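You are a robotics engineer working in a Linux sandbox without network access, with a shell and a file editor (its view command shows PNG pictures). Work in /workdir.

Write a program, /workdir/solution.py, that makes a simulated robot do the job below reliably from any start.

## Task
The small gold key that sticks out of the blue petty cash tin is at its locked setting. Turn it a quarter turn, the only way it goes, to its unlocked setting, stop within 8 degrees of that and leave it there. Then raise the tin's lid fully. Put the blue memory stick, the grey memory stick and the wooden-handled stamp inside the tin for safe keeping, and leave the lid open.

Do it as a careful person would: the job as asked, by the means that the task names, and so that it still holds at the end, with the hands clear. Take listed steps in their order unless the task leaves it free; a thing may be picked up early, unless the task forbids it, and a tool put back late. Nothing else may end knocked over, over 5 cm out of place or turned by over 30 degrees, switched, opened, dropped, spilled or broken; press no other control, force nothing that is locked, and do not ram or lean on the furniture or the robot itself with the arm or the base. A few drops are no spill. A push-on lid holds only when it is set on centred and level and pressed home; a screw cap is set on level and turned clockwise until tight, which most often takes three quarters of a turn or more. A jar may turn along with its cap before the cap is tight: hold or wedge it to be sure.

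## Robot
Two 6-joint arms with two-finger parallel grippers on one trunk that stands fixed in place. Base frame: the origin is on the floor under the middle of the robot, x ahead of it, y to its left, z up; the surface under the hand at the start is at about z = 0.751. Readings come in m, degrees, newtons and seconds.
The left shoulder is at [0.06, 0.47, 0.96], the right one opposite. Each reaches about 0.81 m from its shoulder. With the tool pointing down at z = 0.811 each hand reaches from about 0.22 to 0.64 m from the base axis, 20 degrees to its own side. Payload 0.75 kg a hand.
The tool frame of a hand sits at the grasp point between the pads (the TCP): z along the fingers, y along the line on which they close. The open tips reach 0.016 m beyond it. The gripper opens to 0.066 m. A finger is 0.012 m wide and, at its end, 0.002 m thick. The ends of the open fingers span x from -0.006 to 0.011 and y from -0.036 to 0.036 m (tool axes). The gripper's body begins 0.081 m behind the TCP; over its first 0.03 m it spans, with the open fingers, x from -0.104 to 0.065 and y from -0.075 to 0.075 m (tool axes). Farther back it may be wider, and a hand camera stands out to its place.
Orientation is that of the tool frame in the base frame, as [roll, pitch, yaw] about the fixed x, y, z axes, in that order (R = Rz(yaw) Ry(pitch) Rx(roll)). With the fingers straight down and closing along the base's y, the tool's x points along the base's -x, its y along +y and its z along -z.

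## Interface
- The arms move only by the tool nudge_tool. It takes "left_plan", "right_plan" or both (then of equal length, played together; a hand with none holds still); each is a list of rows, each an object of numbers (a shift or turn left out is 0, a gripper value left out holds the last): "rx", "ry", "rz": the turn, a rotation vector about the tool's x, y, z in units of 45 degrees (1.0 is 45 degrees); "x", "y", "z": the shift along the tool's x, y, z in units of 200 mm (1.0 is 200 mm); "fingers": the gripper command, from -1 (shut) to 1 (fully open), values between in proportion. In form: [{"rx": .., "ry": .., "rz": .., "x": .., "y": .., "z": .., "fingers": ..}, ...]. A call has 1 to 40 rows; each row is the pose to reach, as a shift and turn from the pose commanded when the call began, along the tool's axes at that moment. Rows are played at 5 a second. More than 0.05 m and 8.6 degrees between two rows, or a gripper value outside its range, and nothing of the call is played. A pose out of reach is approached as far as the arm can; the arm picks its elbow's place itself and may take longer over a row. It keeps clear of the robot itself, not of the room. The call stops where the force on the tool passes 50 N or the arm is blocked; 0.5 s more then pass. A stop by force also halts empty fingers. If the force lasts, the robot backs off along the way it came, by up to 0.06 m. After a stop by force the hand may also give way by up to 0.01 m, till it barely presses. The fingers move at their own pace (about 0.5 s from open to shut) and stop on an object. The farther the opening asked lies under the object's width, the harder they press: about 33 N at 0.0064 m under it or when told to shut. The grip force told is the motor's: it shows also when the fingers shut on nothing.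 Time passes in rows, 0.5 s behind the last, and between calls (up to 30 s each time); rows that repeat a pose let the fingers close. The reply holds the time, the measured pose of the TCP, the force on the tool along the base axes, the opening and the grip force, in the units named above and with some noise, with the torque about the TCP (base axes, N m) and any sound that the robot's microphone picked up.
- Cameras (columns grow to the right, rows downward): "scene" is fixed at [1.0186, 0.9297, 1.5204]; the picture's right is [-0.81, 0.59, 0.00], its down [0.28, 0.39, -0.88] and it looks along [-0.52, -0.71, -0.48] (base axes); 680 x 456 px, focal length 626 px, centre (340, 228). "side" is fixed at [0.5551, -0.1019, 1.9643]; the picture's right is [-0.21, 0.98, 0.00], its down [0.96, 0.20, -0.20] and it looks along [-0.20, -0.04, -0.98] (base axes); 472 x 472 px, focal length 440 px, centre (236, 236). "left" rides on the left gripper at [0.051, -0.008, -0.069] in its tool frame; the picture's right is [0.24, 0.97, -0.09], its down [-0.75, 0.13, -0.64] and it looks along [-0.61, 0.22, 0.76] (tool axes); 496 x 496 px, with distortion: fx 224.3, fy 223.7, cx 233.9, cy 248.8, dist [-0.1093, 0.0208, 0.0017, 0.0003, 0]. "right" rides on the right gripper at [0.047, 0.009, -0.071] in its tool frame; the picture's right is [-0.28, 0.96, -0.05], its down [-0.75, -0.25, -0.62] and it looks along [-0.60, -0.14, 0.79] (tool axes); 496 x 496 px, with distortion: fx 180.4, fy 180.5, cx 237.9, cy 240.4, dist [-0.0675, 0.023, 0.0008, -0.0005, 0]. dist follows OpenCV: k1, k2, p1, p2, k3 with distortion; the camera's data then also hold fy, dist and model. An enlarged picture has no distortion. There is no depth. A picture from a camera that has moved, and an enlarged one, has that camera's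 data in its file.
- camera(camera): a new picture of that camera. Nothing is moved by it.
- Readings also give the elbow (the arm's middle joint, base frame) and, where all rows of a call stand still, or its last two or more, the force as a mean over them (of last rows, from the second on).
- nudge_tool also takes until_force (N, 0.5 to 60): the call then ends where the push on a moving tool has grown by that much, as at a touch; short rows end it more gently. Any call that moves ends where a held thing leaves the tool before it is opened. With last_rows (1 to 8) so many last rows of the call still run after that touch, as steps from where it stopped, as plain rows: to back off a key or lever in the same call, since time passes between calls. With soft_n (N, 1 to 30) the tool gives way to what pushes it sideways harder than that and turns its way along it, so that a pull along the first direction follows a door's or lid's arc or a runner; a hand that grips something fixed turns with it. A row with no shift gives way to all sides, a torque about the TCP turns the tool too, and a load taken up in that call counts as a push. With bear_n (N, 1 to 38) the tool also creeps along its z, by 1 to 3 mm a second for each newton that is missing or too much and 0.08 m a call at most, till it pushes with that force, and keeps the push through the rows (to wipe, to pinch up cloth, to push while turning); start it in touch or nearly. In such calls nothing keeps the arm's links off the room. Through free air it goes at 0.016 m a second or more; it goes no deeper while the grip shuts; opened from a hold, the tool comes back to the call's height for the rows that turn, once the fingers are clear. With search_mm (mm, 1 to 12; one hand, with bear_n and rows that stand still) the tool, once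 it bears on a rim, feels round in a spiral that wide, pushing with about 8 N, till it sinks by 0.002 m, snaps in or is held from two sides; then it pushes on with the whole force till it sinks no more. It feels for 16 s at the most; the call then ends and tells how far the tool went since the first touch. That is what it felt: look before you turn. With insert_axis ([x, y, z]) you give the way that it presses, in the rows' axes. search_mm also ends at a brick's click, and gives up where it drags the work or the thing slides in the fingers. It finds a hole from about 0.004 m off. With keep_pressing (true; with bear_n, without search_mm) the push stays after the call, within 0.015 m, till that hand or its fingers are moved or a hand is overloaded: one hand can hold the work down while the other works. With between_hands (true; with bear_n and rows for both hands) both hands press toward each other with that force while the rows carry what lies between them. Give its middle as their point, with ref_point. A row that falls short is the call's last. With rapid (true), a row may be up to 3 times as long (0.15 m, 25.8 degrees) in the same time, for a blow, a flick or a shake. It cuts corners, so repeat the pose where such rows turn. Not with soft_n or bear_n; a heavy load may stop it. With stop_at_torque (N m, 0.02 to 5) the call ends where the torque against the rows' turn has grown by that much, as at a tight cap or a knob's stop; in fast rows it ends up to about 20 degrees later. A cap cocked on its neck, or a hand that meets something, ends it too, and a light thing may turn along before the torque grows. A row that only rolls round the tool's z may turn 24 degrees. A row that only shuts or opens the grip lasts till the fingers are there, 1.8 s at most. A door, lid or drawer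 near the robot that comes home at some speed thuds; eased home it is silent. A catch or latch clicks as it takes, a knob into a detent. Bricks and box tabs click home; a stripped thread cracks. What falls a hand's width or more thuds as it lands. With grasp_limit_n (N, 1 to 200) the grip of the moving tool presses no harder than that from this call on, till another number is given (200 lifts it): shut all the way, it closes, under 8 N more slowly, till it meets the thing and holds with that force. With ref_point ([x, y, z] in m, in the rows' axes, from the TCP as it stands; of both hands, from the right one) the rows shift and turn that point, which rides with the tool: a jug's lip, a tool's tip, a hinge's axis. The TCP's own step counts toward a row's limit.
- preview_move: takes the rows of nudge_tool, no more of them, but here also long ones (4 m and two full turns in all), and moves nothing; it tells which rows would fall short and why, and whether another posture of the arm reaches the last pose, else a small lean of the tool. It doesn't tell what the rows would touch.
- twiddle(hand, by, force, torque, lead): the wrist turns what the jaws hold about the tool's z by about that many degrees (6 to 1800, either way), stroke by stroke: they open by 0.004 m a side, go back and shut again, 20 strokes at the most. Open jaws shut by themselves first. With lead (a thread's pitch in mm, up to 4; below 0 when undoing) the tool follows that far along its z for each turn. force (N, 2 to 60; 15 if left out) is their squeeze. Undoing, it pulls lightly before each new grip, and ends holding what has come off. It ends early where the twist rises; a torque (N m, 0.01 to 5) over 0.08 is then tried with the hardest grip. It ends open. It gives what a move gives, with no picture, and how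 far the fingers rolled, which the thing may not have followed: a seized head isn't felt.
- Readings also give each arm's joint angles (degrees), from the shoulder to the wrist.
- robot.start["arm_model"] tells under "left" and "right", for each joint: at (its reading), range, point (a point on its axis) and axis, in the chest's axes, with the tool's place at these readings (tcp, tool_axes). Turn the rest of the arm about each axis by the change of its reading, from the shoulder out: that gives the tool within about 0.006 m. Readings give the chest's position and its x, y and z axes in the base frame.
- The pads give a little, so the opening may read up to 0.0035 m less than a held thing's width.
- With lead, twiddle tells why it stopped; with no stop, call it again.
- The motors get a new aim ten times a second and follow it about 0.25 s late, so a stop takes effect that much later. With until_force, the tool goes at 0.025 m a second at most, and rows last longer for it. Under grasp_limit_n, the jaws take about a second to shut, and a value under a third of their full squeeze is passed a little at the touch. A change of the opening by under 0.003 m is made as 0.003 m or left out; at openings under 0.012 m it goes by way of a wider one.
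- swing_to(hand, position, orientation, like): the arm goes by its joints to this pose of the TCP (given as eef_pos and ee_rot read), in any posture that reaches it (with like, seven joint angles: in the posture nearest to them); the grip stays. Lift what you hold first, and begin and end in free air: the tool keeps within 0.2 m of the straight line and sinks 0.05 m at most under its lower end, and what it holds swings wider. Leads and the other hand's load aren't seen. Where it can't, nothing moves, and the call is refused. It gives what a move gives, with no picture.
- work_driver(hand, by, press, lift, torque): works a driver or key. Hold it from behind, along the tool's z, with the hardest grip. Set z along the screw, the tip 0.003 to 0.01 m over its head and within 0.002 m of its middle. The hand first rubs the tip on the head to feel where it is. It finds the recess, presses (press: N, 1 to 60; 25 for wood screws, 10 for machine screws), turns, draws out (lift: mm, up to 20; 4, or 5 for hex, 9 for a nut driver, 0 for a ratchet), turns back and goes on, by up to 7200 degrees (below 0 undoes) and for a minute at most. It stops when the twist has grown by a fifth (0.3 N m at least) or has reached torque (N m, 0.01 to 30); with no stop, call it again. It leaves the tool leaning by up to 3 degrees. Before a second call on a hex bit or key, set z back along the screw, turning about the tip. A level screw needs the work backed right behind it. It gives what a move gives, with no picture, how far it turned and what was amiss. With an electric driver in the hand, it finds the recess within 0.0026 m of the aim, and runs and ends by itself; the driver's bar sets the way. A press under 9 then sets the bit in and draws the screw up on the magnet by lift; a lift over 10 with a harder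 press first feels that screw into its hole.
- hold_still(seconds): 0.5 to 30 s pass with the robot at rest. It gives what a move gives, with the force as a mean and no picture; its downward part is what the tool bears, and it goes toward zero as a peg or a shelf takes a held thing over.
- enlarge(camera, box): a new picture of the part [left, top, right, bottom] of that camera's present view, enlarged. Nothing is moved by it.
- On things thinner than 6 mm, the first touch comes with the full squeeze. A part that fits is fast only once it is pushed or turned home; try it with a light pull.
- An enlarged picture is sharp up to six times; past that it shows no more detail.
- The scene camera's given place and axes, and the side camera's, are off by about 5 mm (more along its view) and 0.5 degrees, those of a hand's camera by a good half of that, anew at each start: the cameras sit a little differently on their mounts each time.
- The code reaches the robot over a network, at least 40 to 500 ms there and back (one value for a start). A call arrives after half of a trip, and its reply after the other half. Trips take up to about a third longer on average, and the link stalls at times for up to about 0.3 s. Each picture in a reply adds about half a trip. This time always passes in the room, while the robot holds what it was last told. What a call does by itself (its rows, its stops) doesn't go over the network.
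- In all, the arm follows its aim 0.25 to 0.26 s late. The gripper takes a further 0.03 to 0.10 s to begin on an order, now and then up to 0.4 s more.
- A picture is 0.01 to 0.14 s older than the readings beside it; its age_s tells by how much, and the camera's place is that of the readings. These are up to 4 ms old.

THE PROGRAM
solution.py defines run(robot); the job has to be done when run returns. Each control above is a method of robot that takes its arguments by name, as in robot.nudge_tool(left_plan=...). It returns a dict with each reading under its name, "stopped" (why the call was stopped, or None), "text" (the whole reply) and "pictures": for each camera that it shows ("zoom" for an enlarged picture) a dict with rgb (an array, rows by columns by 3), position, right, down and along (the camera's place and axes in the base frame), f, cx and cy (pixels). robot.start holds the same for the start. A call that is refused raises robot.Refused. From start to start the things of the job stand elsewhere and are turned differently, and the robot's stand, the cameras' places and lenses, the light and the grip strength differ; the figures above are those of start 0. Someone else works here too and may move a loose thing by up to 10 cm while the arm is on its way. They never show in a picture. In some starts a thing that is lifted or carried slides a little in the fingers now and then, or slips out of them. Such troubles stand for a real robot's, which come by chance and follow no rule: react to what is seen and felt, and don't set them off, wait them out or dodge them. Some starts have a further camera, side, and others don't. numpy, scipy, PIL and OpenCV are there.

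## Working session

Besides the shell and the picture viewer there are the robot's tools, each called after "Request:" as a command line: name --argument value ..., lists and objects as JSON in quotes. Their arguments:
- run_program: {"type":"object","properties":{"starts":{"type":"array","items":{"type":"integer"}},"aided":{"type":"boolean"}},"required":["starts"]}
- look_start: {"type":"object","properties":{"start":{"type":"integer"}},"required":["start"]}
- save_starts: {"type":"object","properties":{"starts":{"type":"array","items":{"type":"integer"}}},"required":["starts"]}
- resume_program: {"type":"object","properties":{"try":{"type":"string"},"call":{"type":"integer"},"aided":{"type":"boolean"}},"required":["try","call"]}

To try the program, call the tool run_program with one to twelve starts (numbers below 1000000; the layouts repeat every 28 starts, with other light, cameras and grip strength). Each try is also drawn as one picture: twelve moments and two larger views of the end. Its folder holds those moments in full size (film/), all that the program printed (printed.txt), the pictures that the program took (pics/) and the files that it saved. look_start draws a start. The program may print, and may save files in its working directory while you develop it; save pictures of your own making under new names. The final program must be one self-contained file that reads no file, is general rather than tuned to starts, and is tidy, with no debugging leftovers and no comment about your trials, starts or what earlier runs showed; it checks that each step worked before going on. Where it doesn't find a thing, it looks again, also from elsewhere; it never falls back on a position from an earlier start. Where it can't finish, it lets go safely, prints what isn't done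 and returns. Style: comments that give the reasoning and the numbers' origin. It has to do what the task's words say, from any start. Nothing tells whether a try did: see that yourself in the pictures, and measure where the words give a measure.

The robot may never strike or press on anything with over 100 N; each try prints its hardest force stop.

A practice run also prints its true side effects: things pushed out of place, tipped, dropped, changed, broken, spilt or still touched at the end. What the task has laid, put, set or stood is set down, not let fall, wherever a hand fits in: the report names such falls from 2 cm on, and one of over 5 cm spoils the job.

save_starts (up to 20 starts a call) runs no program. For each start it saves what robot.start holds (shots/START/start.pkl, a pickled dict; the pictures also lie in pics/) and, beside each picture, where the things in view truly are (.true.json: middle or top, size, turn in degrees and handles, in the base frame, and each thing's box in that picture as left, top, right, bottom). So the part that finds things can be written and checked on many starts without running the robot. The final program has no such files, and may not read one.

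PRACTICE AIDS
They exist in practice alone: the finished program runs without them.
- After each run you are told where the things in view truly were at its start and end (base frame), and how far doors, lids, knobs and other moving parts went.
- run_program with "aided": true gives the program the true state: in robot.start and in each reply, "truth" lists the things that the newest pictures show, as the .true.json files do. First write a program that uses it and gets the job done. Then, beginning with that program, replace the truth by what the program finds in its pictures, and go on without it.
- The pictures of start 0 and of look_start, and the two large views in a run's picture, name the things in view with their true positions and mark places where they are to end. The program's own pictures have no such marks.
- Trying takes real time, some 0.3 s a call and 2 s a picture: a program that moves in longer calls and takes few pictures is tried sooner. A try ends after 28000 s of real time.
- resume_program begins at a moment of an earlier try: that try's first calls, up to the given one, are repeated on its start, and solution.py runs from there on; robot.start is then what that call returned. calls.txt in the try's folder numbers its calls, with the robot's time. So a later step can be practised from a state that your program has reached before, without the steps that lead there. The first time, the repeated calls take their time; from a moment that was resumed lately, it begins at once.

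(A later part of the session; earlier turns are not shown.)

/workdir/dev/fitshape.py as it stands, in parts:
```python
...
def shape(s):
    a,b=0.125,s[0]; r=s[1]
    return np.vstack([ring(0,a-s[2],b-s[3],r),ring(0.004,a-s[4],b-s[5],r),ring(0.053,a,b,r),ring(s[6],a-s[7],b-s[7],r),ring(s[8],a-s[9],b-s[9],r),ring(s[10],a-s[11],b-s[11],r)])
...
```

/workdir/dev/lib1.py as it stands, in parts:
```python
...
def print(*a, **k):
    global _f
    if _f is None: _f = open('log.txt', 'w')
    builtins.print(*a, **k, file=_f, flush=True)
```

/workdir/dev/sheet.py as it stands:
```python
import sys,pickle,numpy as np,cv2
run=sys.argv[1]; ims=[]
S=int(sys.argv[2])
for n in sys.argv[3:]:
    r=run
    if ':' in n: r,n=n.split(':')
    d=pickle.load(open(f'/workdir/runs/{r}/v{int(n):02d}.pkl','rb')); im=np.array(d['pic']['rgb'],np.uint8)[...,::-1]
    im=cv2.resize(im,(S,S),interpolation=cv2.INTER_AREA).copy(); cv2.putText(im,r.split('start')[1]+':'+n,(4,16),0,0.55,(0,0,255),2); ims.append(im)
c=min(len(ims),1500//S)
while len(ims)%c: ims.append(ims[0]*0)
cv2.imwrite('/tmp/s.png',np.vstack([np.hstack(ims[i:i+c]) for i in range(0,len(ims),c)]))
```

```bash
cd /workdir && cat dev/sh.sh; grep -n "hook_lid\|ease_lid" runs/043_start60/log.txt | head -1; awk '/hook_lid/{f=1} f' runs/043_start60/log.txt | head -34 | cut -c1-230
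```

```text
#!/bin/bash
# sh.sh RUN from to : short log between calls
awk -v a=$2 -v b=$3 '/^c[0-9]+ /{c=substr($1,2)+0} c>=a&&c<=b' /workdir/runs/$1/log.txt | sed -E 's/ dq \[[^]]*\]//; s/match tin r[0-9]+ //; s/ s-?0\.[0-9]+ lid/ lid/; s/ q=\[[^]]*\]//; s/ t[0-9]+ play//; s/<[a-z_]+//; s/ tw=.*//; s/ gf=[0-9.]+//'
44:c31 t51 play hook_lid<raise_lid n=2 p=[0.452 0.222 0.896] err=[ 0.8 -0.1 -1.6] 0.5d q=[ 23. 31. 136. 158. 78. -85.] F=[ 9. -3. -16.] w=0.0 gf=24.3 tw=0.02
c31 t51 play hook_lid<raise_lid n=2 p=[0.452 0.222 0.896] err=[ 0.8 -0.1 -1.6] 0.5d q=[ 23. 31. 136. 158. 78. -85.] F=[ 9. -3. -16.] w=0.0 gf=24.3 tw=0.02
c32 PIC v09 hand check_tin<hook_lid
match tin r15 q=0.87 tin [0.545 0.124 0.848] 45.2 s0.003 lid 0.1 key 101.2 tip [ 1. 119.1 47.9] innov [0.5 0.1 0.1] dq [-1.2 0.3 -0. 3.9 0.9 -1. ] TRUE [0.548, 0.128] 0.852 45.0 tilt0 lid -0.0 lock 90.0 k0
c33 t54 play hook_lid<raise_lid n=5 p=[0.476 0.197 0.898] err=[0.3 0. 0.6] 0.3d q=[ 26. 32. 130. 160. 73. -84.] F=[-10. 7. 8.] w=0.0 gf=24.4 tw=0.04
c34 t56 play hook_lid<raise_lid n=2 p=[0.476 0.197 0.902] err=[-0.2 -0. -6.8] 0.8d q=[ 26. 31. 130. 159. 71. -83.] F=[ 10. -6. -19.] w=0.0 gf=24.1 tw=0.00
c35 t57 play hook_lid<raise_lid n=3 p=[0.476 0.197 0.914] err=[-0.3 -0. -5.3] 0.6d q=[ 26. 29. 130. 160. 69. -83.] F=[ 10. -5. -18.] w=0.0296 gf=0.0 tw=0.05
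c36 t59 play hook_lid<raise_lid n=1 p=[0.477 0.196 0.927] err=[-0.3 0. -5.4] 0.6d q=[ 26. 26. 130. 160. 67. -82.] F=[ 6. -1. -16.] w=0.0 gf=24.2 tw=0.06
c37 PIC v10 hand measure<hook_lid
match tin r44 q=0.83 tin [0.549 0.122 0.848] 45.8 s0.004 lid 8.9 key 100.3 tip [-1.1 85.7 80.6] innov [-0.7 3.4 1.6] dq [-1.1 0.2 -0.2 4.1 0.8 -0.9] TRUE [0.55, 0.127] 0.852 45.0 tilt0 lid 8.1 lock 90.0 k0
c38 t64 play hook_lid<raise_lid n=18 p=[0.533 0.117 1.058] err=[0.3 1.9 0.5] 0.4d q=[ 28. 19. 105. 139. 42. -57.] F=[-15. 10. 1.] w=0.0 gf=24.1 tw=-0.04
c39 grip (0.026,) w=0.026 gf=0.2 p=[0.5328 0.1153 1.0569] F=[-15. 9. 0.]
c40 t68 play ease_lid<raise_lid n=6 p=[0.557 0.089 1.051] err=[ -0.8 -1.7 -13.9] 2.0d q=[ 30. 33. 95. 152. 61. -71.] F=[-18. 11. 0.] w=0.027 gf=3.1 tw=0.15
c41 grip (0,) w=0.0096 gf=11.8 p=[0.5574 0.089 1.0511] F=[-17. 10. 1.]
c42 PIC v11 hand measure<ease_lid
match tin r34 q=0.73 tin [0.551 0.118 0.849] 43.2 s0.004 lid 72.1 key 100.3 tip [-16.5 -39.7 215.8] innov [6.9 4. 7.7] dq [-1.5 -0.4 -0.6 3.7 0.5 -0.9] TRUE [0.587, 0.086] 0.852 42.0 tilt5 lid 54.2 lock 90.0 k0
c43 t76 play ease_lid<raise_lid n=14 p=[0.624 0.024 1.085] err=[-1.4 1.5 17. ] 1.5d q=[32. 39. 56. 71. 23. 15.] F=[-19. 12. 6.] w=0.0096 gf=12.0 tw=-0.12
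c44 grip (0.034,) w=0.0335 gf=0.0 p=[0.625 0.0217 1.0766] F=[-5. 4. 3.]
c45 t79 play ease_lid<raise_lid n=6 p=[0.579 0.071 1.083] err=[ 1.5 -2.1 -13. ] 1.1d q=[31. 25. 79. 88. 24. -4.] F=[ 20. -15. -7.] w=0.0341 gf=1.4 tw=-0.08
!! nudge_tool None ['heard: click']
c46 t85 play travel<look_from n=25 p=[0.382 0.257 1.087] err=[ 3.3 -0.7 -1.3] 0.1d q=[ 31. -7. 96. 6. 73. -17.] F=[14. -6. 6.] w=0.066 gf=0.0 tw=-0.01
c47 PIC v12 hand measure<survey
match tin r27 q=0.17 tin [0.552 0.122 0.849] 44.3 s0.007 lid 1.6 key 100.5 tip [-32.4 201.2 232.6] innov [ -4.2 -12.6 9.8] dq [-0.7 -0.3 -1.9 4.4 -1. -1.2] TRUE [0.485, 0.156] 0.852 35.0 tilt0 lid -0.0 lock 90.0 k1
match tin r50 q=0.85 tin [0.481 0.156 0.848] 35.0 s0.004 lid 1.3 key 100.2 tip [-25.7 142.3 215.3] innov [ 2.2 -72.8 -7.2] dq [-1.6 -0.2 0.2 4. 1.4 -1.1] TRUE [0.485, 0.156] 0.852 35.0 tilt0 lid -0.0 lock 90.0 k1
spot blue True [0.373 0.201 0.748] z0 0.744 yaw -135 up 1.0 sc [1.01] TRUE [0.377 0.2 0.752] z0 0.748 yaw 135.0 tilt 90
spot grey True [0.57 0.392 0.748] z0 0.744 yaw -144 up 1.0 sc [0.82] TRUE [0.574 0.389 0.752] z0 0.748 yaw 127.0 tilt 90
spot stamp True [0.308 0.129 0.783] z0 0.744 yaw -80 up 1.0 sc [0.9] TRUE [0.313 0.13 0.787] z0 0.748 yaw 101.0 tilt 0
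c48 t93 play hook_lid<raise_lid n=18 p=[0.405 0.268 0.898] err=[-0.9 -0.7 0.5] 0.2d q=[ 9. 28. 144. 134. 85. -85.] F=[ 7. -1. 6.] w=0.0 gf=24.6 tw=-0.04
c49 PIC v13 hand check_tin<hook_lid
match tin r31 q=0.89 tin [0.484 0.153 0.849] 35.1 s0.006 lid 0.5 key 100.1 tip [ -3.8 124.8 46. ] innov [-2.6 5.1 -3.5] dq [-1.5 -0.2 0.5 3.8 0.7 -1.1] TRUE [0.485, 0.156] 0.852 35.0 tilt0 lid -0.0 lock 90.0 k1
c50 t96 play hook_lid<raise_lid n=6 p=[0.428 0.236 0.899] err=[-0.7 -0.6 0.2] 0.5d q=[ 16. 30. 138. 140. 81. -82.] F=[-11. 7. 8.] w=0.0 gf=24.3 tw=0.03
c51 t97 play hook_lid<raise_lid n=2 p=[0.427 0.237 0.904] err=[-1.9 -0.5 -5.9] 0.9d q=[ 15. 28. 139. 139. 79. -81.] F=[ 9. -4. -20.] w=0.0 gf=24.3 tw=0.04
c52 t99 play hook_lid<raise_lid n=3 p=[0.428 0.235 0.915] err=[-1.6 -1.1 -5.1] 0.6d q=[ 16. 25. 139. 139. 77. -80.] F=[ 11. -3. -18.] w=0.0296 gf=0.1 tw=0.02
c53 t100 play hook_lid<raise_lid n=1 p=[0.429 0.234 0.929] err=[-1.5 -0.7 -5. ] 0.7d q=[ 16. 22. 139. 139. 75. -78.] F=[ 1. -0. -16.] w=0.0 gf=24.0 tw=0.03
c54 PIC v14 hand measure<hook_lid
```

View /workdir/runs/043_start60/film.png

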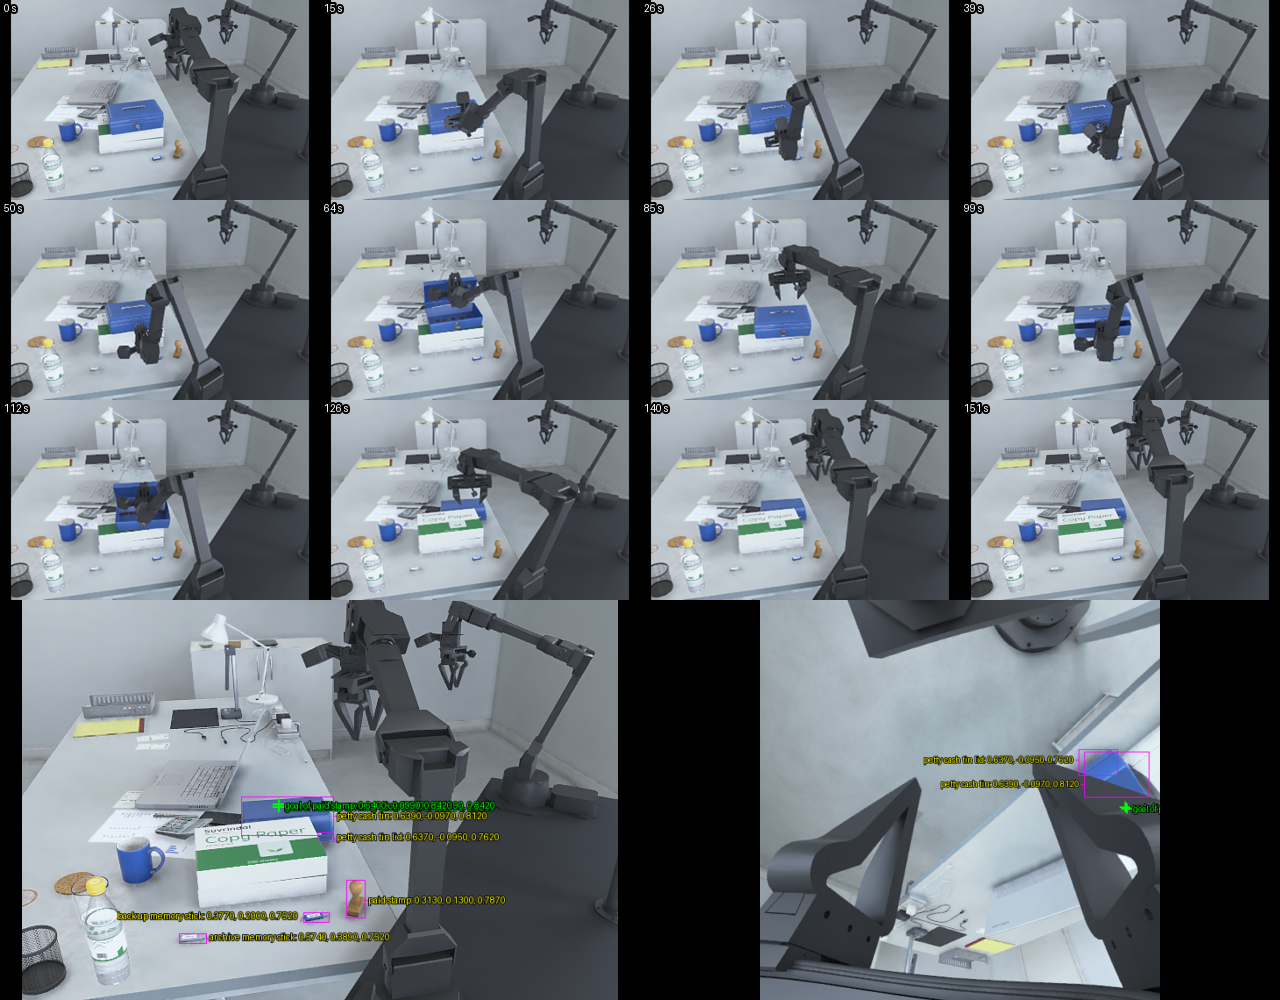

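```bash
cd /workdir && for s in 59 74 25 61; do echo == $s; awk '/n=18 p/&&/hook_lid/{f=1} f' runs/043_start$s/log.txt | awk '/grip \(0.026/{f=1} f' | head -12 | sed -E 's/ dq \[[^]]*\]//; s/ play//; s/<raise_lid//' | grep -v "PIC\|travel" | cut -c1-200; done; ls runs/043_start60/film; python dev/sheet.py 043_start60 480 11 15 043_start59:10
```

```text
== 59
c35 grip (0.026,) w=0.0262 gf=0.9 p=[ 0.4684 -0.0064 1.0558] F=[11. -7. -6.]
c36 t54 ease_lid n=6 p=[ 0.467 -0.041 1.06 ] err=[-0.4 -0.3 1.1] 0.2d q=[ 40. 42. 79. 136. 65. -47.] F=[-16. 13. 4.] w=0.0259 gf=0.0 tw=0.01
c37 grip (0,) w=0.0128 gf=4.9 p=[ 0.4669 -0.0415 1.0585] F=[-9. 10. 3.]
match tin r34 q=0.53 tin [ 0.489 -0.014 0.843] -3.7 s0.001 lid 69.3 key 100.4 tip [-21. -44. 218.6] innov [ 1. -1.3 -2.2] TRUE [0.483, -0.018] 0.848 -5.0 tilt0 lid 67.8 lock 90.0 k0
c39 t61 ease_lid n=15 p=[ 0.462 -0.144 1.061] err=[1.6 0.6 1.1] 0.3d q=[48. 49. 41. 65. 37. 17.] F=[-20. 21. -2.] w=0.0131 gf=6.3 tw=-0.05
c40 grip (0.034,) w=0.0342 gf=0.0 p=[ 0.4609 -0.1448 1.0608] F=[-22. 23. -3.]
c41 t64 ease_lid n=6 p=[ 0.467 -0.076 1.081] err=[ 1.2 -1.2 0.9] 0.2d q=[43. 36. 61. 75. 40. 4.] F=[ 20. -21. 1.] w=0.0342 gf=0.1 tw=0.05
match tin r28 q=0.79 tin [ 0.489 -0.011 0.842] -5.2 s0.001 lid 104.7 key 100.3 tip [-36. 213.2 218.9] innov [-7.3 -3.7 -0.7] TRUE [0.483, -0.018] 0.848 -5.0 tilt0 lid 105.0 lock 90.0 k0
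spot blue True [0.403 0.163 0.742] z0 0.738 yaw 172 up 1.0 sc [1.01] TRUE [0.396 0.155 0.748] z0 0.744 yaw 82.0 tilt 90
== 74
c39 grip (0.026,) w=0.0262 gf=0.8 p=[ 0.5041 -0.433 1.0687] F=[-2. -0. -1.]
c40 t54 ease_lid n=6 p=[ 0.504 -0.467 1.077] err=[-1.3 1.3 -0.6] 0.2d q=[-24. 36. 87. 97. 118. -27.] F=[3. 2. 4.] w=0.0258 gf=0.2 tw=-0.12
c41 grip (0,) w=0.0151 gf=5.4 p=[ 0.504 -0.4694 1.0741] F=[-1. -1. 3.]
match tin r37 q=0.70 tin [ 0.527 -0.439 0.863] 2.1 s-0.002 lid 69.6 key 97.6 tip [-27.7 -46.1 217.3] innov [-4.2 -3.4 -0.3] TRUE [0.525, -0.438] 0.859 2.0 tilt0 lid 67.4 lock 89.2 k0
c43 t60 ease_lid n=15 p=[ 0.507 -0.575 1.078] err=[-0.4 -1.8 0.4] 0.2d q=[-11. 21. 86. 73. 95. -19.] F=[ 3. 0. -6.] w=0.015 gf=4.5 tw=-0.06
c44 grip (0.034,) w=0.0338 gf=0.0 p=[ 0.5068 -0.575 1.0781] F=[-1. -0. -1.]
c45 t64 ease_lid n=6 p=[ 0.502 -0.506 1.096] err=[-1.7 -0.5 -1.1] 0.3d q=[-20. 23. 79. 71. 104. -17.] F=[-17. -7. -3.] w=0.0338 gf=0.1 tw=0.08
match tin r25 q=0.85 tin [ 0.523 -0.438 0.863] 1.8 s-0.003 lid 105.7 key 97.6 tip [-56.5 199.3 228.6] innov [ 2.2 -1.6 -0.4] TRUE [0.525, -0.438] 0.859 2.0 tilt0 lid 105.0 lock 89.2 k0
spot blue True [ 0.443 -0.249 0.763] z0 0.759 yaw 175 up 1.0 sc [1.03] TRUE [ 0.447 -0.249 0.759] z0 0.755 yaw 85.0 tilt 90
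== 25
c33 grip (0.026,) w=0.0266 gf=2.0 p=[ 0.4797 -0.0447 1.0575] F=[ 5. -3. -6.]
c34 t46 ease_lid n=6 p=[ 0.481 -0.078 1.065] err=[-0.4 0.5 0.8] 0.2d q=[ 48. 42. 77. 158. 50. -62.] F=[-12. 15. 4.] w=0.0259 gf=0.4 tw=0.05
c35 grip (0,) w=0.0132 gf=7.5 p=[ 0.4804 -0.0801 1.0614] F=[-11. 12. 3.]
match tin r32 q=0.00 tin [ 0.504 -0.05 0.848] 3.2 s0.002 lid 68.0 key 99.5 tip [-22.9 -44.1 218.9] innov [0. 0. 0.] TRUE [0.494, -0.046] 0.85 1.0 tilt0 lid 69.7 lock 90.0 k0
match tin r50 q=0.63 tin [ 0.512 -0.061 0.848] 5.5 s0.003 lid 67.1 key 99.5 tip [-30.9 -30.6 217.3] innov [-7.4 13.6 -1.5] TRUE [0.494, -0.046] 0.85 1.0 tilt0 lid 69.7 lock 90.0 k0
c37 t52 ease_lid n=13 p=[ 0.486 -0.172 1.065] err=[-2.8 -2.3 -8.7] 1.0d q=[53. 55. 31. 42. 21. 44.] F=[-23. 21. -3.] w=0.0134 gf=5.3 tw=0.00
c38 grip (0.034,) w=0.0343 gf=0.0 p=[ 0.4869 -0.1719 1.0655] F=[-9. 9. 0.]
c39 t55 ease_lid n=6 p=[ 0.481 -0.102 1.084] err=[ 0.3 0.1 -0.7] 0.1d q=[49. 36. 63. 81. 17. 3.] F=[ 15. -19. -3.] w=0.0343 gf=0.1 tw=0.08
match tin r33 q=0.59 tin [ 0.504 -0.056 0.846] 0.9 s0.008 lid 83.0 key 99.5 tip [-38.8 201.2 223.2] innov [ -9.8 -15.9 1. ] TRUE [0.495, -0.047] 0.85 2.0 tilt0 lid 105.0 lock 90.0 k0
== 61
c38 grip (0.026,) w=0.0264 gf=0.1 p=[0.4952 0.0878 1.0572] F=[17. -6. -4.]
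c39 t50 ease_lid n=6 p=[0.492 0.054 1.063] err=[-0.2 2. -0. ] 0.1d q=[ 27. 41. 79. 119. 82. -36.] F=[-14. 8. 4.] w=0.026 gf=0.0 tw=-0.02
c40 grip (0,) w=0.012 gf=7.9 p=[0.4913 0.0528 1.0621] F=[-14. 10. 2.]
match tin r34 q=0.71 tin [0.512 0.08 0.847] -4.4 s0.003 lid 67.9 key 99.1 tip [-22.4 -43.3 219. ] innov [ 0.5 -1.4 -1.7] TRUE [0.509, 0.073] 0.849 -5.0 tilt0 lid 66.9 lock 90.0 k0
c42 t57 ease_lid n=15 p=[ 0.484 -0.054 1.065] err=[1.7 1.2 1.8] 0.5d q=[37. 44. 48. 71. 58. 7.] F=[-19. 14. -2.] w=0.0124 gf=6.7 tw=-0.02
c43 grip (0.034,) w=0.0342 gf=0.5 p=[ 0.482 -0.0556 1.0626] F=[-19. 13. -2.]
c44 t60 ease_lid n=6 p=[0.487 0.014 1.081] err=[-0.4 -0.7 -0.1] 0.3d q=[31. 35. 62. 74. 63. 1.] F=[ 19. -13. 1.] w=0.0342 gf=0.0 tw=0.01
match tin r26 q=0.77 tin [0.513 0.08 0.846] -4.9 s0.002 lid 104.7 key 98.9 tip [-34. 214.3 222.9] innov [-5.7 -1.5 -0.7] TRUE [0.509, 0.073] 0.849 -5.0 tilt0 lid 105.0 lock 90.0 k0
spot blue True [0.418 0.248 0.746] z0 0.742 yaw 173 up 1.0 sc [1.06] TRUE [0.415 0.241 0.749] z0 0.745 yaw 83.0 tilt 90
00_0s.png
01_15s.png
02_26s.png
03_39s.png
04_50s.png
05_64s.png
06_85s.png
07_99s.png
08_112s.png
09_126s.png
10_140s.png
11_151s.png
```

View /tmp/s.png

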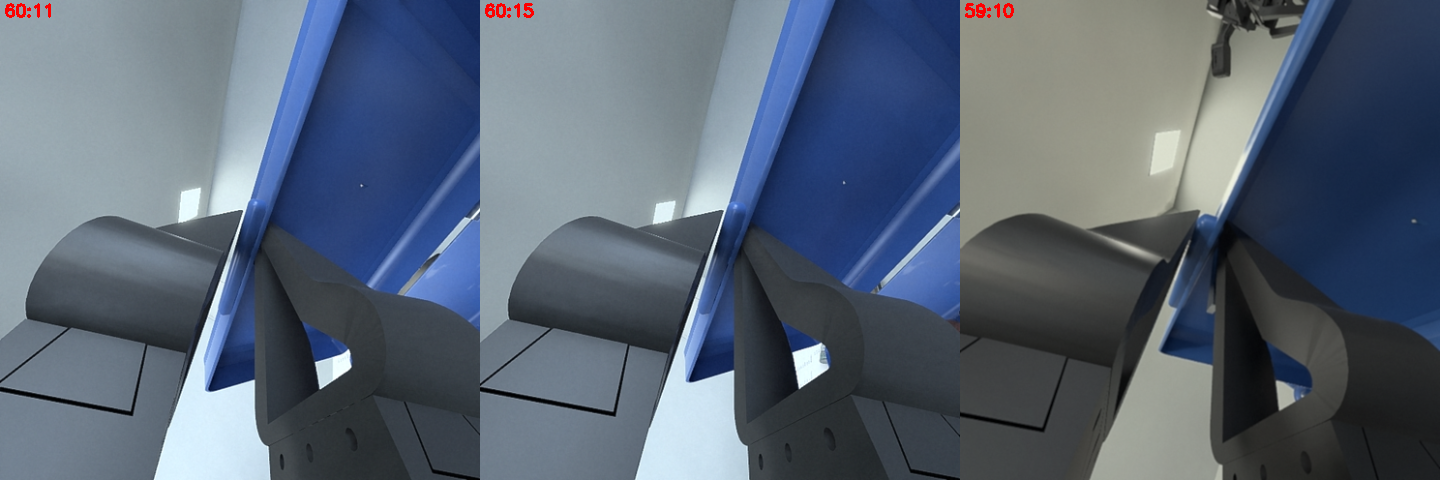

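```bash
cd /workdir; dev/sh.sh 043_start25 40 84 | grep -v "touch_down\|settle" | cut -c1-190
```

```text
c40 travel n=24 p=[0.462 0.155 1.086] err=[ 0.7 0. -1.8] 0.3d F=[-9. 5. -9.] w=0.066
c41 PIC v11 hand measure
q=0.59 tin [ 0.504 -0.056 0.846] 0.9 lid 83.0 key 99.5 tip [-38.8 201.2 223.2] innov [ -9.8 -15.9 1. ] TRUE [0.495, -0.047] 0.85 2.0 tilt0 lid 105.0 lock 90.0 k0
spot blue True [0.414 0.108 0.746] z0 0.742 yaw -178 up 1.0 sc [1.09] TRUE [0.401 0.114 0.75 ] z0 0.746 yaw 93.0 tilt 90
spot grey True [0.652 0.125 0.746] z0 0.742 yaw -175 up 1.0 sc [0.94] TRUE [0.637 0.134 0.75 ] z0 0.746 yaw 95.0 tilt 90
spot stamp False sc [] TRUE [0.291 0.227 0.785] z0 0.746 yaw -4.0 tilt 0
choose plan_lid (6, 0, 20) 15.6
c42 travel n=22 p=[ 0.466 -0.069 1.07 ] err=[0.4 1.2 6.9] 0.7d F=[ 5. -3. 1.] w=0.0259
c43 ease_lid n=5 p=[ 0.48 -0.127 1.075] err=[-0.9 1.2 0.6] 0.5d F=[-14. 19. -0.] w=0.0259
c44 grip (0,) w=0.0 p=[ 0.4796 -0.1273 1.074 ] F=[-8. 11. 1.]
FAILURE Failure the fingers missed the lid
c45 grip (0.03,) w=0.03 p=[ 0.4797 -0.1274 1.0737] F=[-6. 11. 1.]
c46 back_off n=4 p=[ 0.465 -0.091 1.072] err=[-0.9 -0.4 1.2] 0.2d F=[ 16. -18. -2.] w=0.03
c47 travel n=23 p=[0.471 0.164 1.085] err=[ 0.1 0.2 -1.1] 0.1d F=[ 9. -5. 5.] w=0.066
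c48 PIC v12 hand measure
q=0.81 tin [ 0.503 -0.055 0.846] 0.9 lid 105.0 key 99.4 tip [-29. 218. 223.6] innov [1. 0.4 0.8] TRUE [0.495, -0.047] 0.85 2.0 tilt0 lid 105.0 lock 90.0 k0
spot blue True [0.412 0.108 0.746] z0 0.742 yaw -177 up 1.0 sc [1.09] TRUE [0.401 0.114 0.75 ] z0 0.746 yaw 93.0 tilt 90
spot grey True [0.65 0.125 0.746] z0 0.742 yaw -175 up 1.0 sc [0.94] TRUE [0.637 0.134 0.75 ] z0 0.746 yaw 95.0 tilt 90
spot stamp False sc [] TRUE [0.291 0.227 0.785] z0 0.746 yaw -4.0 tilt 0
c49 travel n=11 p=[0.499 0.108 0.952] err=[-1. -1.2 6.2] 1.0d F=[-1. 1. 2.] w=0.066
c50 PIC v13 hand check_tin
q=0.86 tin [ 0.501 -0.054 0.847] 1.5 lid 105.1 key 98.9 tip [ 1.3 147.3 97.8] innov [ 2.7 -3.1 0.9] TRUE [0.495, -0.047] 0.85 2.0 tilt0 lid 105.0 lock 90.0 k0
c51 face_key n=17 p=[0.5 0.08 0.891] err=[-0.9 0. 0.6] 0.4d F=[ 4. -1. 3.] w=0.0401
c52 PIC v14 hand measure
q=0.83 tin [ 0.503 -0.056 0.847] 1.3 lid 105.2 key 99.9 tip [ -3.1 120.3 46.2] innov [-2.2 1.6 2.3] TRUE [0.495, -0.047] 0.85 2.0 tilt0 lid 105.0 lock 90.0 k0
grasp blue cost 1.5 open 0.034 [0.412 0.109 0.762] z[ 0.43 -0.08 -0.9 ] y[-0.05 0.99 -0.1 ]
c53 travel n=25 p=[0.413 0.11 0.863] err=[0.9 1.2 0.9] 0.3d F=[ 2. -3. 6.] w=0.066
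c54 PIC v15 hand glance
spot stamp False sc [] TRUE [0.291 0.227 0.785] z0 0.746 yaw -4.0 tilt 0
spot blue True [0.409 0.109 0.747] z0 0.743 yaw -177 up 1.0 sc [1.04] TRUE [0.401 0.114 0.75 ] z0 0.746 yaw 93.0 tilt 90
grasp blue cost 0.6 open 0.034 [0.409 0.11 0.763] z[ 0.43 -0.07 -0.9 ] y[-0.05 0.99 -0.1 ]
c55 pick_up n=5 p=[0.409 0.11 0.798] err=[-0.5 -0.2 0.5] 0.1d F=[ 3. -4. 6.] w=0.0341
c56 PIC v16 hand glance
spot stamp False sc [] TRUE [0.291 0.227 0.785] z0 0.746 yaw -4.0 tilt 0
spot blue True [0.409 0.109 0.747] z0 0.743 yaw -178 up 1.0 sc [1.0] TRUE [0.401 0.114 0.75 ] z0 0.746 yaw 93.0 tilt 90
c57 pick_up n=2 p=[0.409 0.109 0.778] err=[ 0.2 -1.2 0. ] 0.3d F=[ 3. -3. 4.] w=0.0341
c61 pick_up n=1 p=[0.408 0.11 0.766] err=[-1.3 0.4 -0.7] 0.3d F=[ 4. -5. -9.] w=0.0341
c62 grip (0,) w=0.0168 p=[0.4096 0.1095 0.768 ] F=[ 6. -9. -2.]
c63 pick_up n=11 p=[0.409 0.111 0.949] err=[ 0.1 0.1 -0. ] 0.4d F=[-0. 2. -9.] w=0.0168
place cost 7.2 [-0.003 -0.028 0.031] z[ 0.5 -0.36 -0.79] y[ 0.46 0.88 -0.11]
!! nudge_tool stopped in row 9 (left hand): the held thing left the tool; the commanded pose is now the measured one []
FAILURE Stopped stopped in row 9 (left hand): the held thing left the tool; the commanded pose is now the measured one
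c65 grip (0.03,) w=0.03 p=[ 0.4807 -0.0381 0.9578] F=[ 12. -19. 5.]
c67 travel n=12 p=[0.48 0.034 1.007] err=[-0.4 -0.9 -0.1] 0.2d F=[-14. 12. -9.] w=0.066
c68 PIC v17 hand search
q=0.66 tin [ 0.503 -0.056 0.847] 1.4 lid 105.2 key 100.0 tip [-18.5 88.5 142.7] innov [ 1.4 -0.1 -1.2] TRUE [0.495, -0.047] 0.85 2.0 tilt0 lid 105.0 lock 90.0 k0
spot blue False sc [] TRUE [0.493 0.001 0.86 ] z0 0.854 yaw 46.0 tilt 90
c69 travel n=10 p=[0.469 0.16 1.084] err=[ 0.8 -3. -2.4] 0.2d F=[ 19. -14. 11.] w=0.066
c70 PIC v18 hand search
q=0.82 tin [ 0.503 -0.056 0.846] 1.4 lid 105.2 key 99.9 tip [-28.8 217. 220.5] innov [ 0.4 -0.1 -0.8] TRUE [0.495, -0.047] 0.85 2.0 tilt0 lid 105.0 lock 90.0 k0
spot blue False sc [] TRUE [0.493 0.001 0.86 ] z0 0.854 yaw 46.0 tilt 90
c71 travel n=14 p=[0.283 0.058 1.005] err=[ 2.2 -0.5 -1. ] 0.1d F=[ 4. -8. 0.] w=0.066
c72 PIC v19 hand search
q=0.76 tin [ 0.503 -0.056 0.845] 1.4 lid 105.3 key 99.9 tip [-217.5 119.1 143.2] innov [ 0.3 -0.5 0.5] TRUE [0.495, -0.047] 0.85 2.0 tilt0 lid 105.0 lock 90.0 k0
spot blue False sc [] TRUE [0.493 0.001 0.86 ] z0 0.854 yaw 46.0 tilt 90
choose look_from (-10, 20, 0.06) 3.7
c73 travel n=16 p=[0.591 0.213 1.008] err=[-2.5 -0.7 2.5] 0.4d F=[-1. 0. -1.] w=0.066
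c74 PIC v20 hand search
q=0.81 tin [ 0.503 -0.056 0.846] 1.4 lid 105.2 key 99.7 tip [ 94.8 263.4 146.3] innov [-0.3 -0.9 -0.1] TRUE [0.495, -0.047] 0.85 2.0 tilt0 lid 105.0 lock 90.0 k0
spot blue False sc [] TRUE [0.493 0.001 0.86 ] z0 0.854 yaw 46.0 tilt 90
choose look_from (-30, 50, 0.1) 17.1
c75 travel n=8 p=[0.635 0.121 1.05 ] err=[0.1 0. 4.1] 0.5d F=[10. -5. 4.] w=0.066
c76 PIC v21 hand search
q=0.67 tin [ 0.503 -0.056 0.846] 1.4 lid 105.2 key 99.7 tip [142.8 169.5 191.3] innov [0.6 0.7 1.3] TRUE [0.495, -0.047] 0.85 2.0 tilt0 lid 105.0 lock 90.0 k0
spot blue False sc [] TRUE [0.493 0.001 0.86 ] z0 0.854 yaw 46.0 tilt 90
c77 travel n=19 p=[0.318 0.239 1.007] err=[ 2.5 -1. 0.9] 0.3d F=[ 4. -4. 1.] w=0.066
c78 PIC v22 hand search
q=0.80 tin [ 0.503 -0.055 0.846] 1.4 lid 105.2 key 99.4 tip [-179. 300.4 143.2] innov [-1.5 1.3 -1.5] TRUE [0.495, -0.047] 0.85 2.0 tilt0 lid 105.0 lock 90.0 k0
spot blue False sc [] TRUE [0.493 0.001 0.86 ] z0 0.854 yaw 46.0 tilt 90
c79 travel n=12 p=[0.492 0.304 1.008] err=[-1.6 -0. 2. ] 0.2d F=[-14. 3. -6.] w=0.066
c80 PIC v23 hand search
q=0.84 tin [ 0.503 -0.055 0.846] 1.5 lid 105.2 key 99.5 tip [ -0.3 360.4 145.1] innov [ 1.2 0.2 -0.6] TRUE [0.495, -0.047] 0.85 2.0 tilt0 lid 105.0 lock 90.0 k0
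spot blue False sc [] TRUE [0.493 0.001 0.86 ] z0 0.854 yaw 46.0 tilt 90
c81 PIC v24 scene search
spot blue False sc [] TRUE [0.493 0.001 0.86 ] z0 0.854 yaw 46.0 tilt 90
c82 PIC v25 scene search
spot blue False sc [] TRUE [0.493 0.001 0.86 ] z0 0.854 yaw 46.0 tilt 90
c83 PIC v26 side search
spot blue False sc [] TRUE [0.493 0.001 0.86 ] z0 0.854 yaw 46.0 tilt 90
c84 PIC v27 side search
spot blue False sc [] TRUE [0.493 0.001 0.86 ] z0 0.854 yaw 46.0 tilt 90
FAILURE Hopeless it wasn't found
```

```bash
cd /workdir && cat dev/mkresume.py; cat src/40_tin.py
```

```text
# usage: mkresume.py RUN vNN  -> prints code defining resumed(robot) -> Job with the belief saved before picture vNN
import sys,pickle,base64,zlib,numpy as np
run,n=sys.argv[1],int(sys.argv[2]); s=int(run.split('start')[1])%28
st=pickle.load(open(f'/workdir/shots/{s}/start.pkl','rb'))
for p in st['pictures'].values(): p['rgb']=np.zeros_like(p['rgb'])
st={k:st[k] for k in ('pictures','arm_model','chest position')}
d=pickle.load(open(f'/workdir/runs/{run}/v{n:02d}.pkl','rb'))
b=base64.b64encode(zlib.compress(pickle.dumps((st,d['x'],d['cov'],d['cam'])))).decode()
print(f'''
def resumed(robot):
    import pickle, base64, zlib
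    st, x, cov, side = pickle.loads(zlib.decompress(base64.b64decode("{b}")))
    robot.start = {{**robot.hold_still(seconds=0.5), **st}}
    j = Job(robot); j.arm = [a for a in j.arms if a.side == side][0]; j.looked_from = j.arm.read_q
    j.belief.x, j.belief.cov = x, cov; j.believe(j.belief); return j
''')
# ---------------------------------------------------------------- the tin
# Its axes: the origin in the middle of its foot, x along the hinge, y toward the key, z up.

def tin_shell(*levels):
    """Corners of a stack of rounded rectangles, each given as (height, inset from the rim)."""
    arc = np.radians([0, 30, 60, 90])
    return np.array([[sx * (0.1175 - inset + 0.0075 * np.cos(a)), sy * (0.0765 - inset + 0.0075 * np.sin(a)), z]
                     for z, inset in levels for sx in (-1, 1) for sy in (-1, 1) for a in arc])


HALF_LENGTH, HALF_DEPTH, RIM = 0.125, 0.084, 0.0535
HINGE = np.array([0, -0.0865, 0.054])
LOCK = np.array([0, 0.084, 0.033])
CIRCLE = np.array([[np.cos(a), np.sin(a)] for a in np.radians(np.arange(0, 360, 20))])
BODY, LID, KEY = 0, 1, 2
BLUE_PARTS = [(BODY, tin_shell((0, 0.0077), (0.004, 0.0057), (RIM, 0))),
              (LID, tin_shell((RIM, 0), (0.075, 0.0025), (0.077, 0.004), (0.081, 0.0125))),
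              (LID, box_corners([-0.033, 0.083, 0.0565], [0.033, 0.0915, 0.0635]))]
METAL_PARTS = [(BODY, LOCK + [[0.0085 * c, y, 0.0085 * s] for c, s in CIRCLE for y in (-0.002, 0.002)]),
               (KEY, LOCK + [[x, 0.0175 + 0.011 * c, 0.011 * s] for c, s in CIRCLE for x in (-0.001, 0.001)])]


class Belief:
    """A Kalman filter over the tin's pose and the errors of the arm and the cameras.

    The joint readings put a level hand up to 3 cm from where it is. The tin is a large target
    of known shape, so every picture of it also calibrates the arm.
    """

    JOINTS, TIN, YAW, SIZE, LID_ANGLE, KEY_ANGLE = slice(0, 6), slice(6, 10), 9, 10, 11, 12
    CAMERA = {"hand": slice(13, 19), "scene": slice(19, 25), "side": slice(25, 31)}
    SPREAD = np.r_[1.5, 1, 1, 2.5, 1.5, 1.5, [0.03] * 3, 6, 0.01, 0.1, 0.1,
                   [0.003] * 3, [0.3] * 3, ([0.006] * 3 + [0.5] * 3) * 2]

    def __init__(self):
        self.x = np.zeros(len(self.SPREAD))
        self.cov = np.diag(self.SPREAD ** 2)

    def copy(self):
        twin = Belief()
        twin.x, twin.cov = self.x.copy(), self.cov.copy()
        return twin

    def loosen(self, part, by):
        """Note that a part of the state may have changed by about so much."""
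        extra = np.zeros(len(self.x))
        extra[part] = by
        self.cov = self.cov + np.diag(extra ** 2)

    def spread(self, part):
        return np.sqrt(np.diag(self.cov)[part])

    def forget_arm(self):
        for i in np.r_[self.JOINTS, self.CAMERA["hand"]]:
            self.x[i] = self.cov[i] = self.cov[:, i] = 0
            self.cov[i, i] = self.SPREAD[i] ** 2

    def forget_tin(self, place):
        """Begin anew with the tin at about (x, y, z, yaw)."""
        self.x[self.TIN] = place
        self.loosen(self.TIN, self.SPREAD[self.TIN])

    @property
    def tin(self):
        return level_pose(self.x[6:9], self.x[9])

    def placed(self, points, part=BODY, x=None):
        """Points of a part of the tin, given as with lid shut and key upright, in the base frame."""
        x = self.x if x is None else x
        points, part = np.asarray(points, float), np.asarray(part)[..., None]
        on_lid = HINGE + (points - HINGE) @ turn([x[self.LID_ANGLE], 0, 0]).T
        on_key = LOCK + (points - LOCK) @ turn([0, x[self.KEY_ANGLE], 0]).T
        points = np.where(part == LID, on_lid, np.where(part == KEY, on_key, points))
        return level_pose(x[6:9], x[9])(points * (1 + x[self.SIZE]))

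    def set_camera(self, view, x=None):
        """Give the view its camera's true pose."""
        x = self.x if x is None else x
        error = x[self.CAMERA[view.kind]]
        view.pose = Pose(view.mount.p + error[:3], turn(error[3:]) @ view.mount.R)
        if view.kind == "hand":
            view.tool = view.arm.pose(view.read_q + x[self.JOINTS])
            view.pose = view.tool * view.pose
        return view

    def refine(self, x, misfit, tolerance):
        """The state and covariance that best fit both this belief and a misfit (in pixels)."""
        prior = np.linalg.inv(self.cov / np.outer(self.SPREAD, self.SPREAD))
        for _ in range(2):
            base, J = misfit(x), jacobian(misfit, x, self.SPREAD * 0.01) * self.SPREAD
            step = np.zeros(len(x))
            for _ in range(5):
                # Neighbouring edge points share their errors, so all together count as 25.
                weight = min(1, 25 / len(base)) / (tolerance ** 2 + (base + J @ step) ** 2)
                normal = prior + J.T @ (J * weight[:, None])
                step = -np.linalg.solve(normal, prior @ ((x - self.x) / self.SPREAD) + J.T @ (weight * base))
            x = x + step * self.SPREAD
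        return x, np.linalg.inv(normal) * np.outer(self.SPREAD, self.SPREAD)

    def match(self, view, find_edges, reach):
        """Fit a model to the edges in a view, coarse to fine.

        Gives the belief that follows, and the share of the model's edge that was found.
        """
        fitted = self.copy()
        for reach in [*np.geomspace(max(reach, 4), 4, 6), 3]:
            points, normals, found, sought = find_edges(self.set_camera(view, fitted.x), fitted, reach)
            if len(found) < 20:
                return self, 0.0

            def misfit(x):
                return np.sum((self.set_camera(view, x).project(points(x)) - found) * normals, axis=1)
            fitted.x, fitted.cov = self.refine(fitted.x, misfit, reach / 8)
        return fitted, np.sum(np.abs(misfit(fitted.x)) < 1.2) / sought


def tin_edges(view, belief, reach):
    """Look across the tin's expected outlines for where the blue ends, and for the lid's seam."""
    def solids(parts):
        return [view.cover(belief.placed(corners, part)) for part, corners in parts]
    blue, metal = solids(BLUE_PARTS), solids(METAL_PARTS)
    seen = np.any(blue, axis=0) & (view.blue > 0.12)
    level = np.median(view.blue[seen]) if seen.any() else 0.3
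    excess = cv2.GaussianBlur(view.rgb[..., 2] - view.rgb[..., :2].max(2), (0, 0), 0.8)
    steps = np.arange(-int(reach) - 4, int(reach) + 4.1, 0.5)
    eye = belief.tin.local(view.pose.p)
    rows, sought = [], 0

    def seek(part, points, normals, seam=False):
        nonlocal sought
        pixels = view.project(belief.placed(points, part))
        lines = pixels[:, None] + normals[:, None] * steps[:, None]
        hue, shown = sample(view.blue, lines) / level, view.shows(lines)
        usable = shown[:, :-16] & shown[:, 16:]
        if seam:
            light = sample(view.rgb[..., 2], lines)
            score = 1 - light[:, 8:-8] / (np.minimum(light[:, :-16], light[:, 16:]) + 1)
            usable &= (hue[:, :-16] > 0.5) & (hue[:, 16:] > 0.5)
        else:
            along = sample(excess, lines)
            score = (along[:, 6:-10] - along[:, 10:-6]) / (np.abs(along[:, 2:-14]) + 15)
            usable &= (hue[:, 2:-14] > 0.5) & (hue[:, 14:-2] < 0.35)
        offset, good = best_on_lines(score * usable, steps[8:-8], 0.2)
        sought += view.shows(pixels, 4).sum()
        rows.append(np.c_[points, np.full(len(points), part), normals, pixels + normals * offset[:, None]][good])

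    def covered(masks, pixels):
        return np.any([sample(mask.view(np.uint8), pixels) > 0 for mask in masks], axis=0)

    for i, (part, corners) in enumerate(BLUE_PARTS + METAL_PARTS):
        points, normals = outline(view, lambda p: belief.placed(p, part), corners, 4 if i < 3 else 2)
        beside = view.project(belief.placed(points, part)) + 2 * normals
        if i < len(blue):
            free = ~covered(blue[:i] + blue[i + 1:] + metal, beside)
            free &= (points[:, 2] > 0.005) | (eye[2] > 0.005)  # from below, its stand hides the foot
            seek(part, points[free], normals[free])
        elif eye[1] > HALF_DEPTH:
            free = covered(blue, beside) & ~covered(metal, beside)
            seek(part, points[free], -normals[free])
    if belief.x[belief.LID_ANGLE] < 0.5:
        run = np.linspace(0.04, 0.115, 20)  # the lip hides the middle of the seam
        for axis, half in ((0, HALF_LENGTH), (1, HALF_DEPTH)):
            if abs(eye[axis]) > half + 0.3 * abs(eye[2] - RIM) and (axis == 0 or eye[1] > 0):
                points = np.tile([0, 0, RIM], (40, 1))
                points[:, axis] = np.sign(eye[axis]) * (half - 0.0005)
                points[:, 1 - axis] = np.r_[-run[::-1], run] if axis else np.linspace(-0.07, 0.07, 40)
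                ends = view.project(belief.placed(points[[0, -1]]))
                seek(BODY, points, np.tile(unit(ends[1] - ends[0]) @ [[0, -1], [1, 0]], (40, 1)), seam=True)
    rows = np.vstack(rows)
    return (lambda x: belief.placed(rows[:, :3], rows[:, 3], x)), rows[:, 4:6], rows[:, 6:], max(sought, 1)


def finger_edges(view, belief, reach):
    """Look across the expected outlines of the open fingertips for where the dark ends."""
    light = cv2.GaussianBlur(view.rgb.max(2), (0, 0), 0.8)
    steps = np.arange(-int(reach) - 2, int(reach) + 2.1, 0.5)
    both = [outline(view, view.tool, finger_corners(OPEN, side, 0.035), 3) for side in (-1, 1)]
    points, normals = map(np.vstack, zip(*both))
    real = points[:, 2] > TIP - 0.03  # where the model is cut off there is no edge
    points, normals = points[real], normals[real]
    pixels = view.project(view.tool(points))
    along = sample(light, pixels[:, None] + normals[:, None] * steps[:, None])
    offset, good = best_on_lines((along[:, 6:-2] - along[:, 2:-6]) / (along[:, :-8] + 40), steps[4:-4], 0.15)
    found = pixels + normals * offset[:, None]
    return (lambda x: view.tool(points[good])), normals[good], found[good], len(points)


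def tin_guesses(view, height=None):
    """Rough places (x, y, z, yaw) of the shut tin: those whose outline best covers a blue patch."""
    shape = np.vstack([corners for _, corners in BLUE_PARTS[:2]])
    middle = np.array([0, 0, 0.04])
    guesses = []
    for blob in blobs(grow(grow(view.blue > 0.17, 2), -3), 300)[:3]:
        blob = ndimage.binary_fill_holes(grow(blob, 1))
        ray = view.ray(pixels_of(blob).mean(0))
        for yaw in range(0, 180, 12):
            depth = 0.8 if height is None else (height + middle[2] - view.pose.p[2]) / min(ray[2], -0.05)
            for _ in range(3 if height is None else 1):
                place = view.pose.p + ray * depth - middle
                mask = view.cover(level_pose(place, yaw)(shape)) & ~view.hidden
                depth *= np.sqrt((mask.sum() + 1) / blob.sum())
            if 0.6 < place[2] < 1.15 and 0 < place[0] < 1.1 and abs(place[1]) < 1.2:  # on the desk
                guesses.append(((mask & blob).sum() / (mask | blob).sum() * blob.sum() ** 0.2, [*place, yaw]))
    return [np.array(place) for _, place in sorted(guesses, reverse=True)[:5]]


def lock_missing(view, belief):
    """Whether a view shows plain blue where lock and key are believed to be."""
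    blue, metal = (belief.set_camera(view).cover(*[belief.placed(corners, part) for part, corners in parts])
                   for parts in (BLUE_PARTS, METAL_PARTS))
    metal &= grow(blue, -1) & ~view.hidden
    facing = belief.tin.local(view.pose.p)[1] > HALF_DEPTH
    return facing and metal.sum() > 10 and np.median(view.blue[metal]) > 0.7 * np.median(view.blue[blue])


def best_angle(view, belief, which, angles):
    """The angle of the lid or the key at which the tin's blue best covers the blue in a view."""
    def agreement(angle):
        x = belief.x.copy()
        x[which] = angle
        blue, metal = (view.cover(*[belief.placed(corners, part, x) for part, corners in parts])
                       for parts in (BLUE_PARTS, METAL_PARTS))
        return np.sum(np.sign(view.blue - 0.13)[blue & ~metal & ~view.hidden])
    return max(angles, key=agreement)


def hide_fingers(view):
    """Mark the part of a hand camera's view that the fingers fill."""
    def finger(side):
        bulge = [[x, side * (view.opening / 2 + 0.022), -0.045] for x in (-0.02, 0.026)]
        return view.tool(np.vstack([finger_corners(view.opening, side, 0.08), bulge]))
    view.hidden = grow(view.cover(finger(-1), finger(1)), 2)
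```

```bash
cd /workdir && python dev/sheet.py 043_start25 480 16 17 18; grep -n "PIC" runs/043_start25/log.txt | tail -16 | awk '{print $3,$5}' | tr '\n' ' '; cat runs/043_start25/calls.txt | sed -n 62,66p | cut -c1-300
```

```text
v26 search<put_away v27 search<put_away v28 glance<pick_up v29 glance<pick_up v30 put_in<put_away v31 glance<put_away v32 search<put_away v33 search<put_away v34 search<put_away v35 glance<pick_up v36 glance<pick_up v37 put_in<put_away v38 glance<put_away v39 measure<survey v40 check_tin<face_key v41 measure<face_key 62 105.0 s nudge_tool
63 108.0 s nudge_tool
64 110.9 s nudge_tool
65 111.9 s nudge_tool
66 112.8 s swing_to
```

View /tmp/s.png

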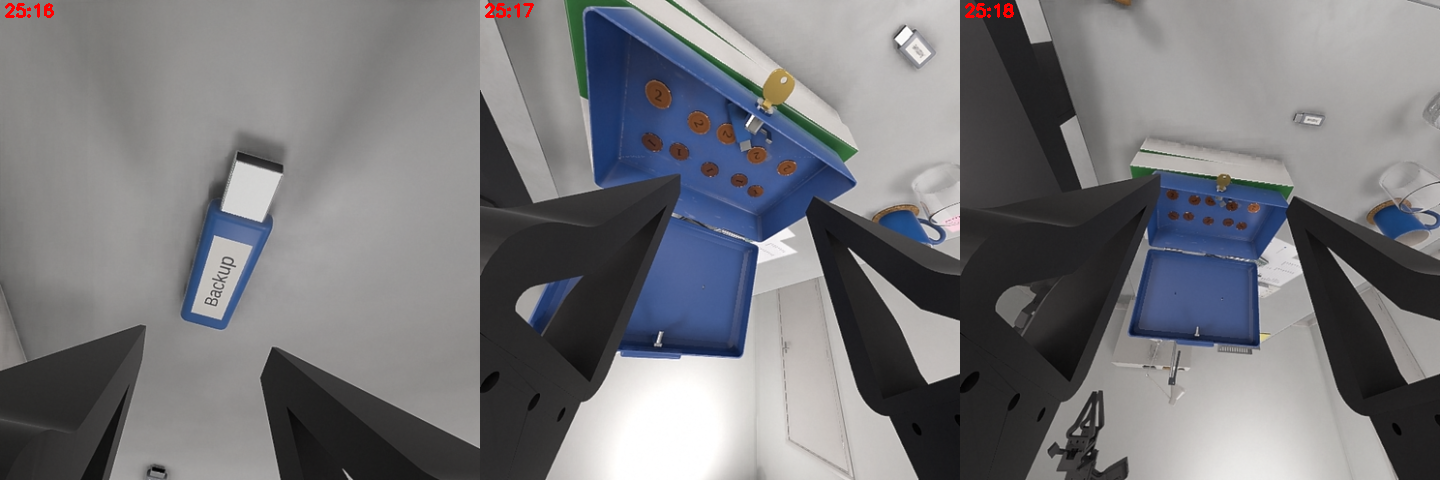

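```bash
cd /workdir && python - <<'E'
import pickle,cv2,numpy as np
g=lambda n:np.array(pickle.load(open(f'/workdir/runs/043_start25/v{n}.pkl','rb'))['pic']['rgb'],np.uint8)
a=g(17); print(a.shape); k=a.shape[0]/480
c=lambda a,x,y,r:cv2.resize(a[int((y-r)*k):int((y+r)*k),int((x-r)*k):int((x+r)*k)],(360,360),interpolation=cv2.INTER_CUBIC)
cv2.imwrite('/tmp/s.png',np.hstack([c(a,265,125,55),c(a,180,335,40),cv2.resize(g(30),(360,360),interpolation=cv2.INTER_AREA),cv2.resize(g(31),(360,360),interpolation=cv2.INTER_AREA)])[:,:,::-1])
E
```

```text
(496, 496, 3)
```

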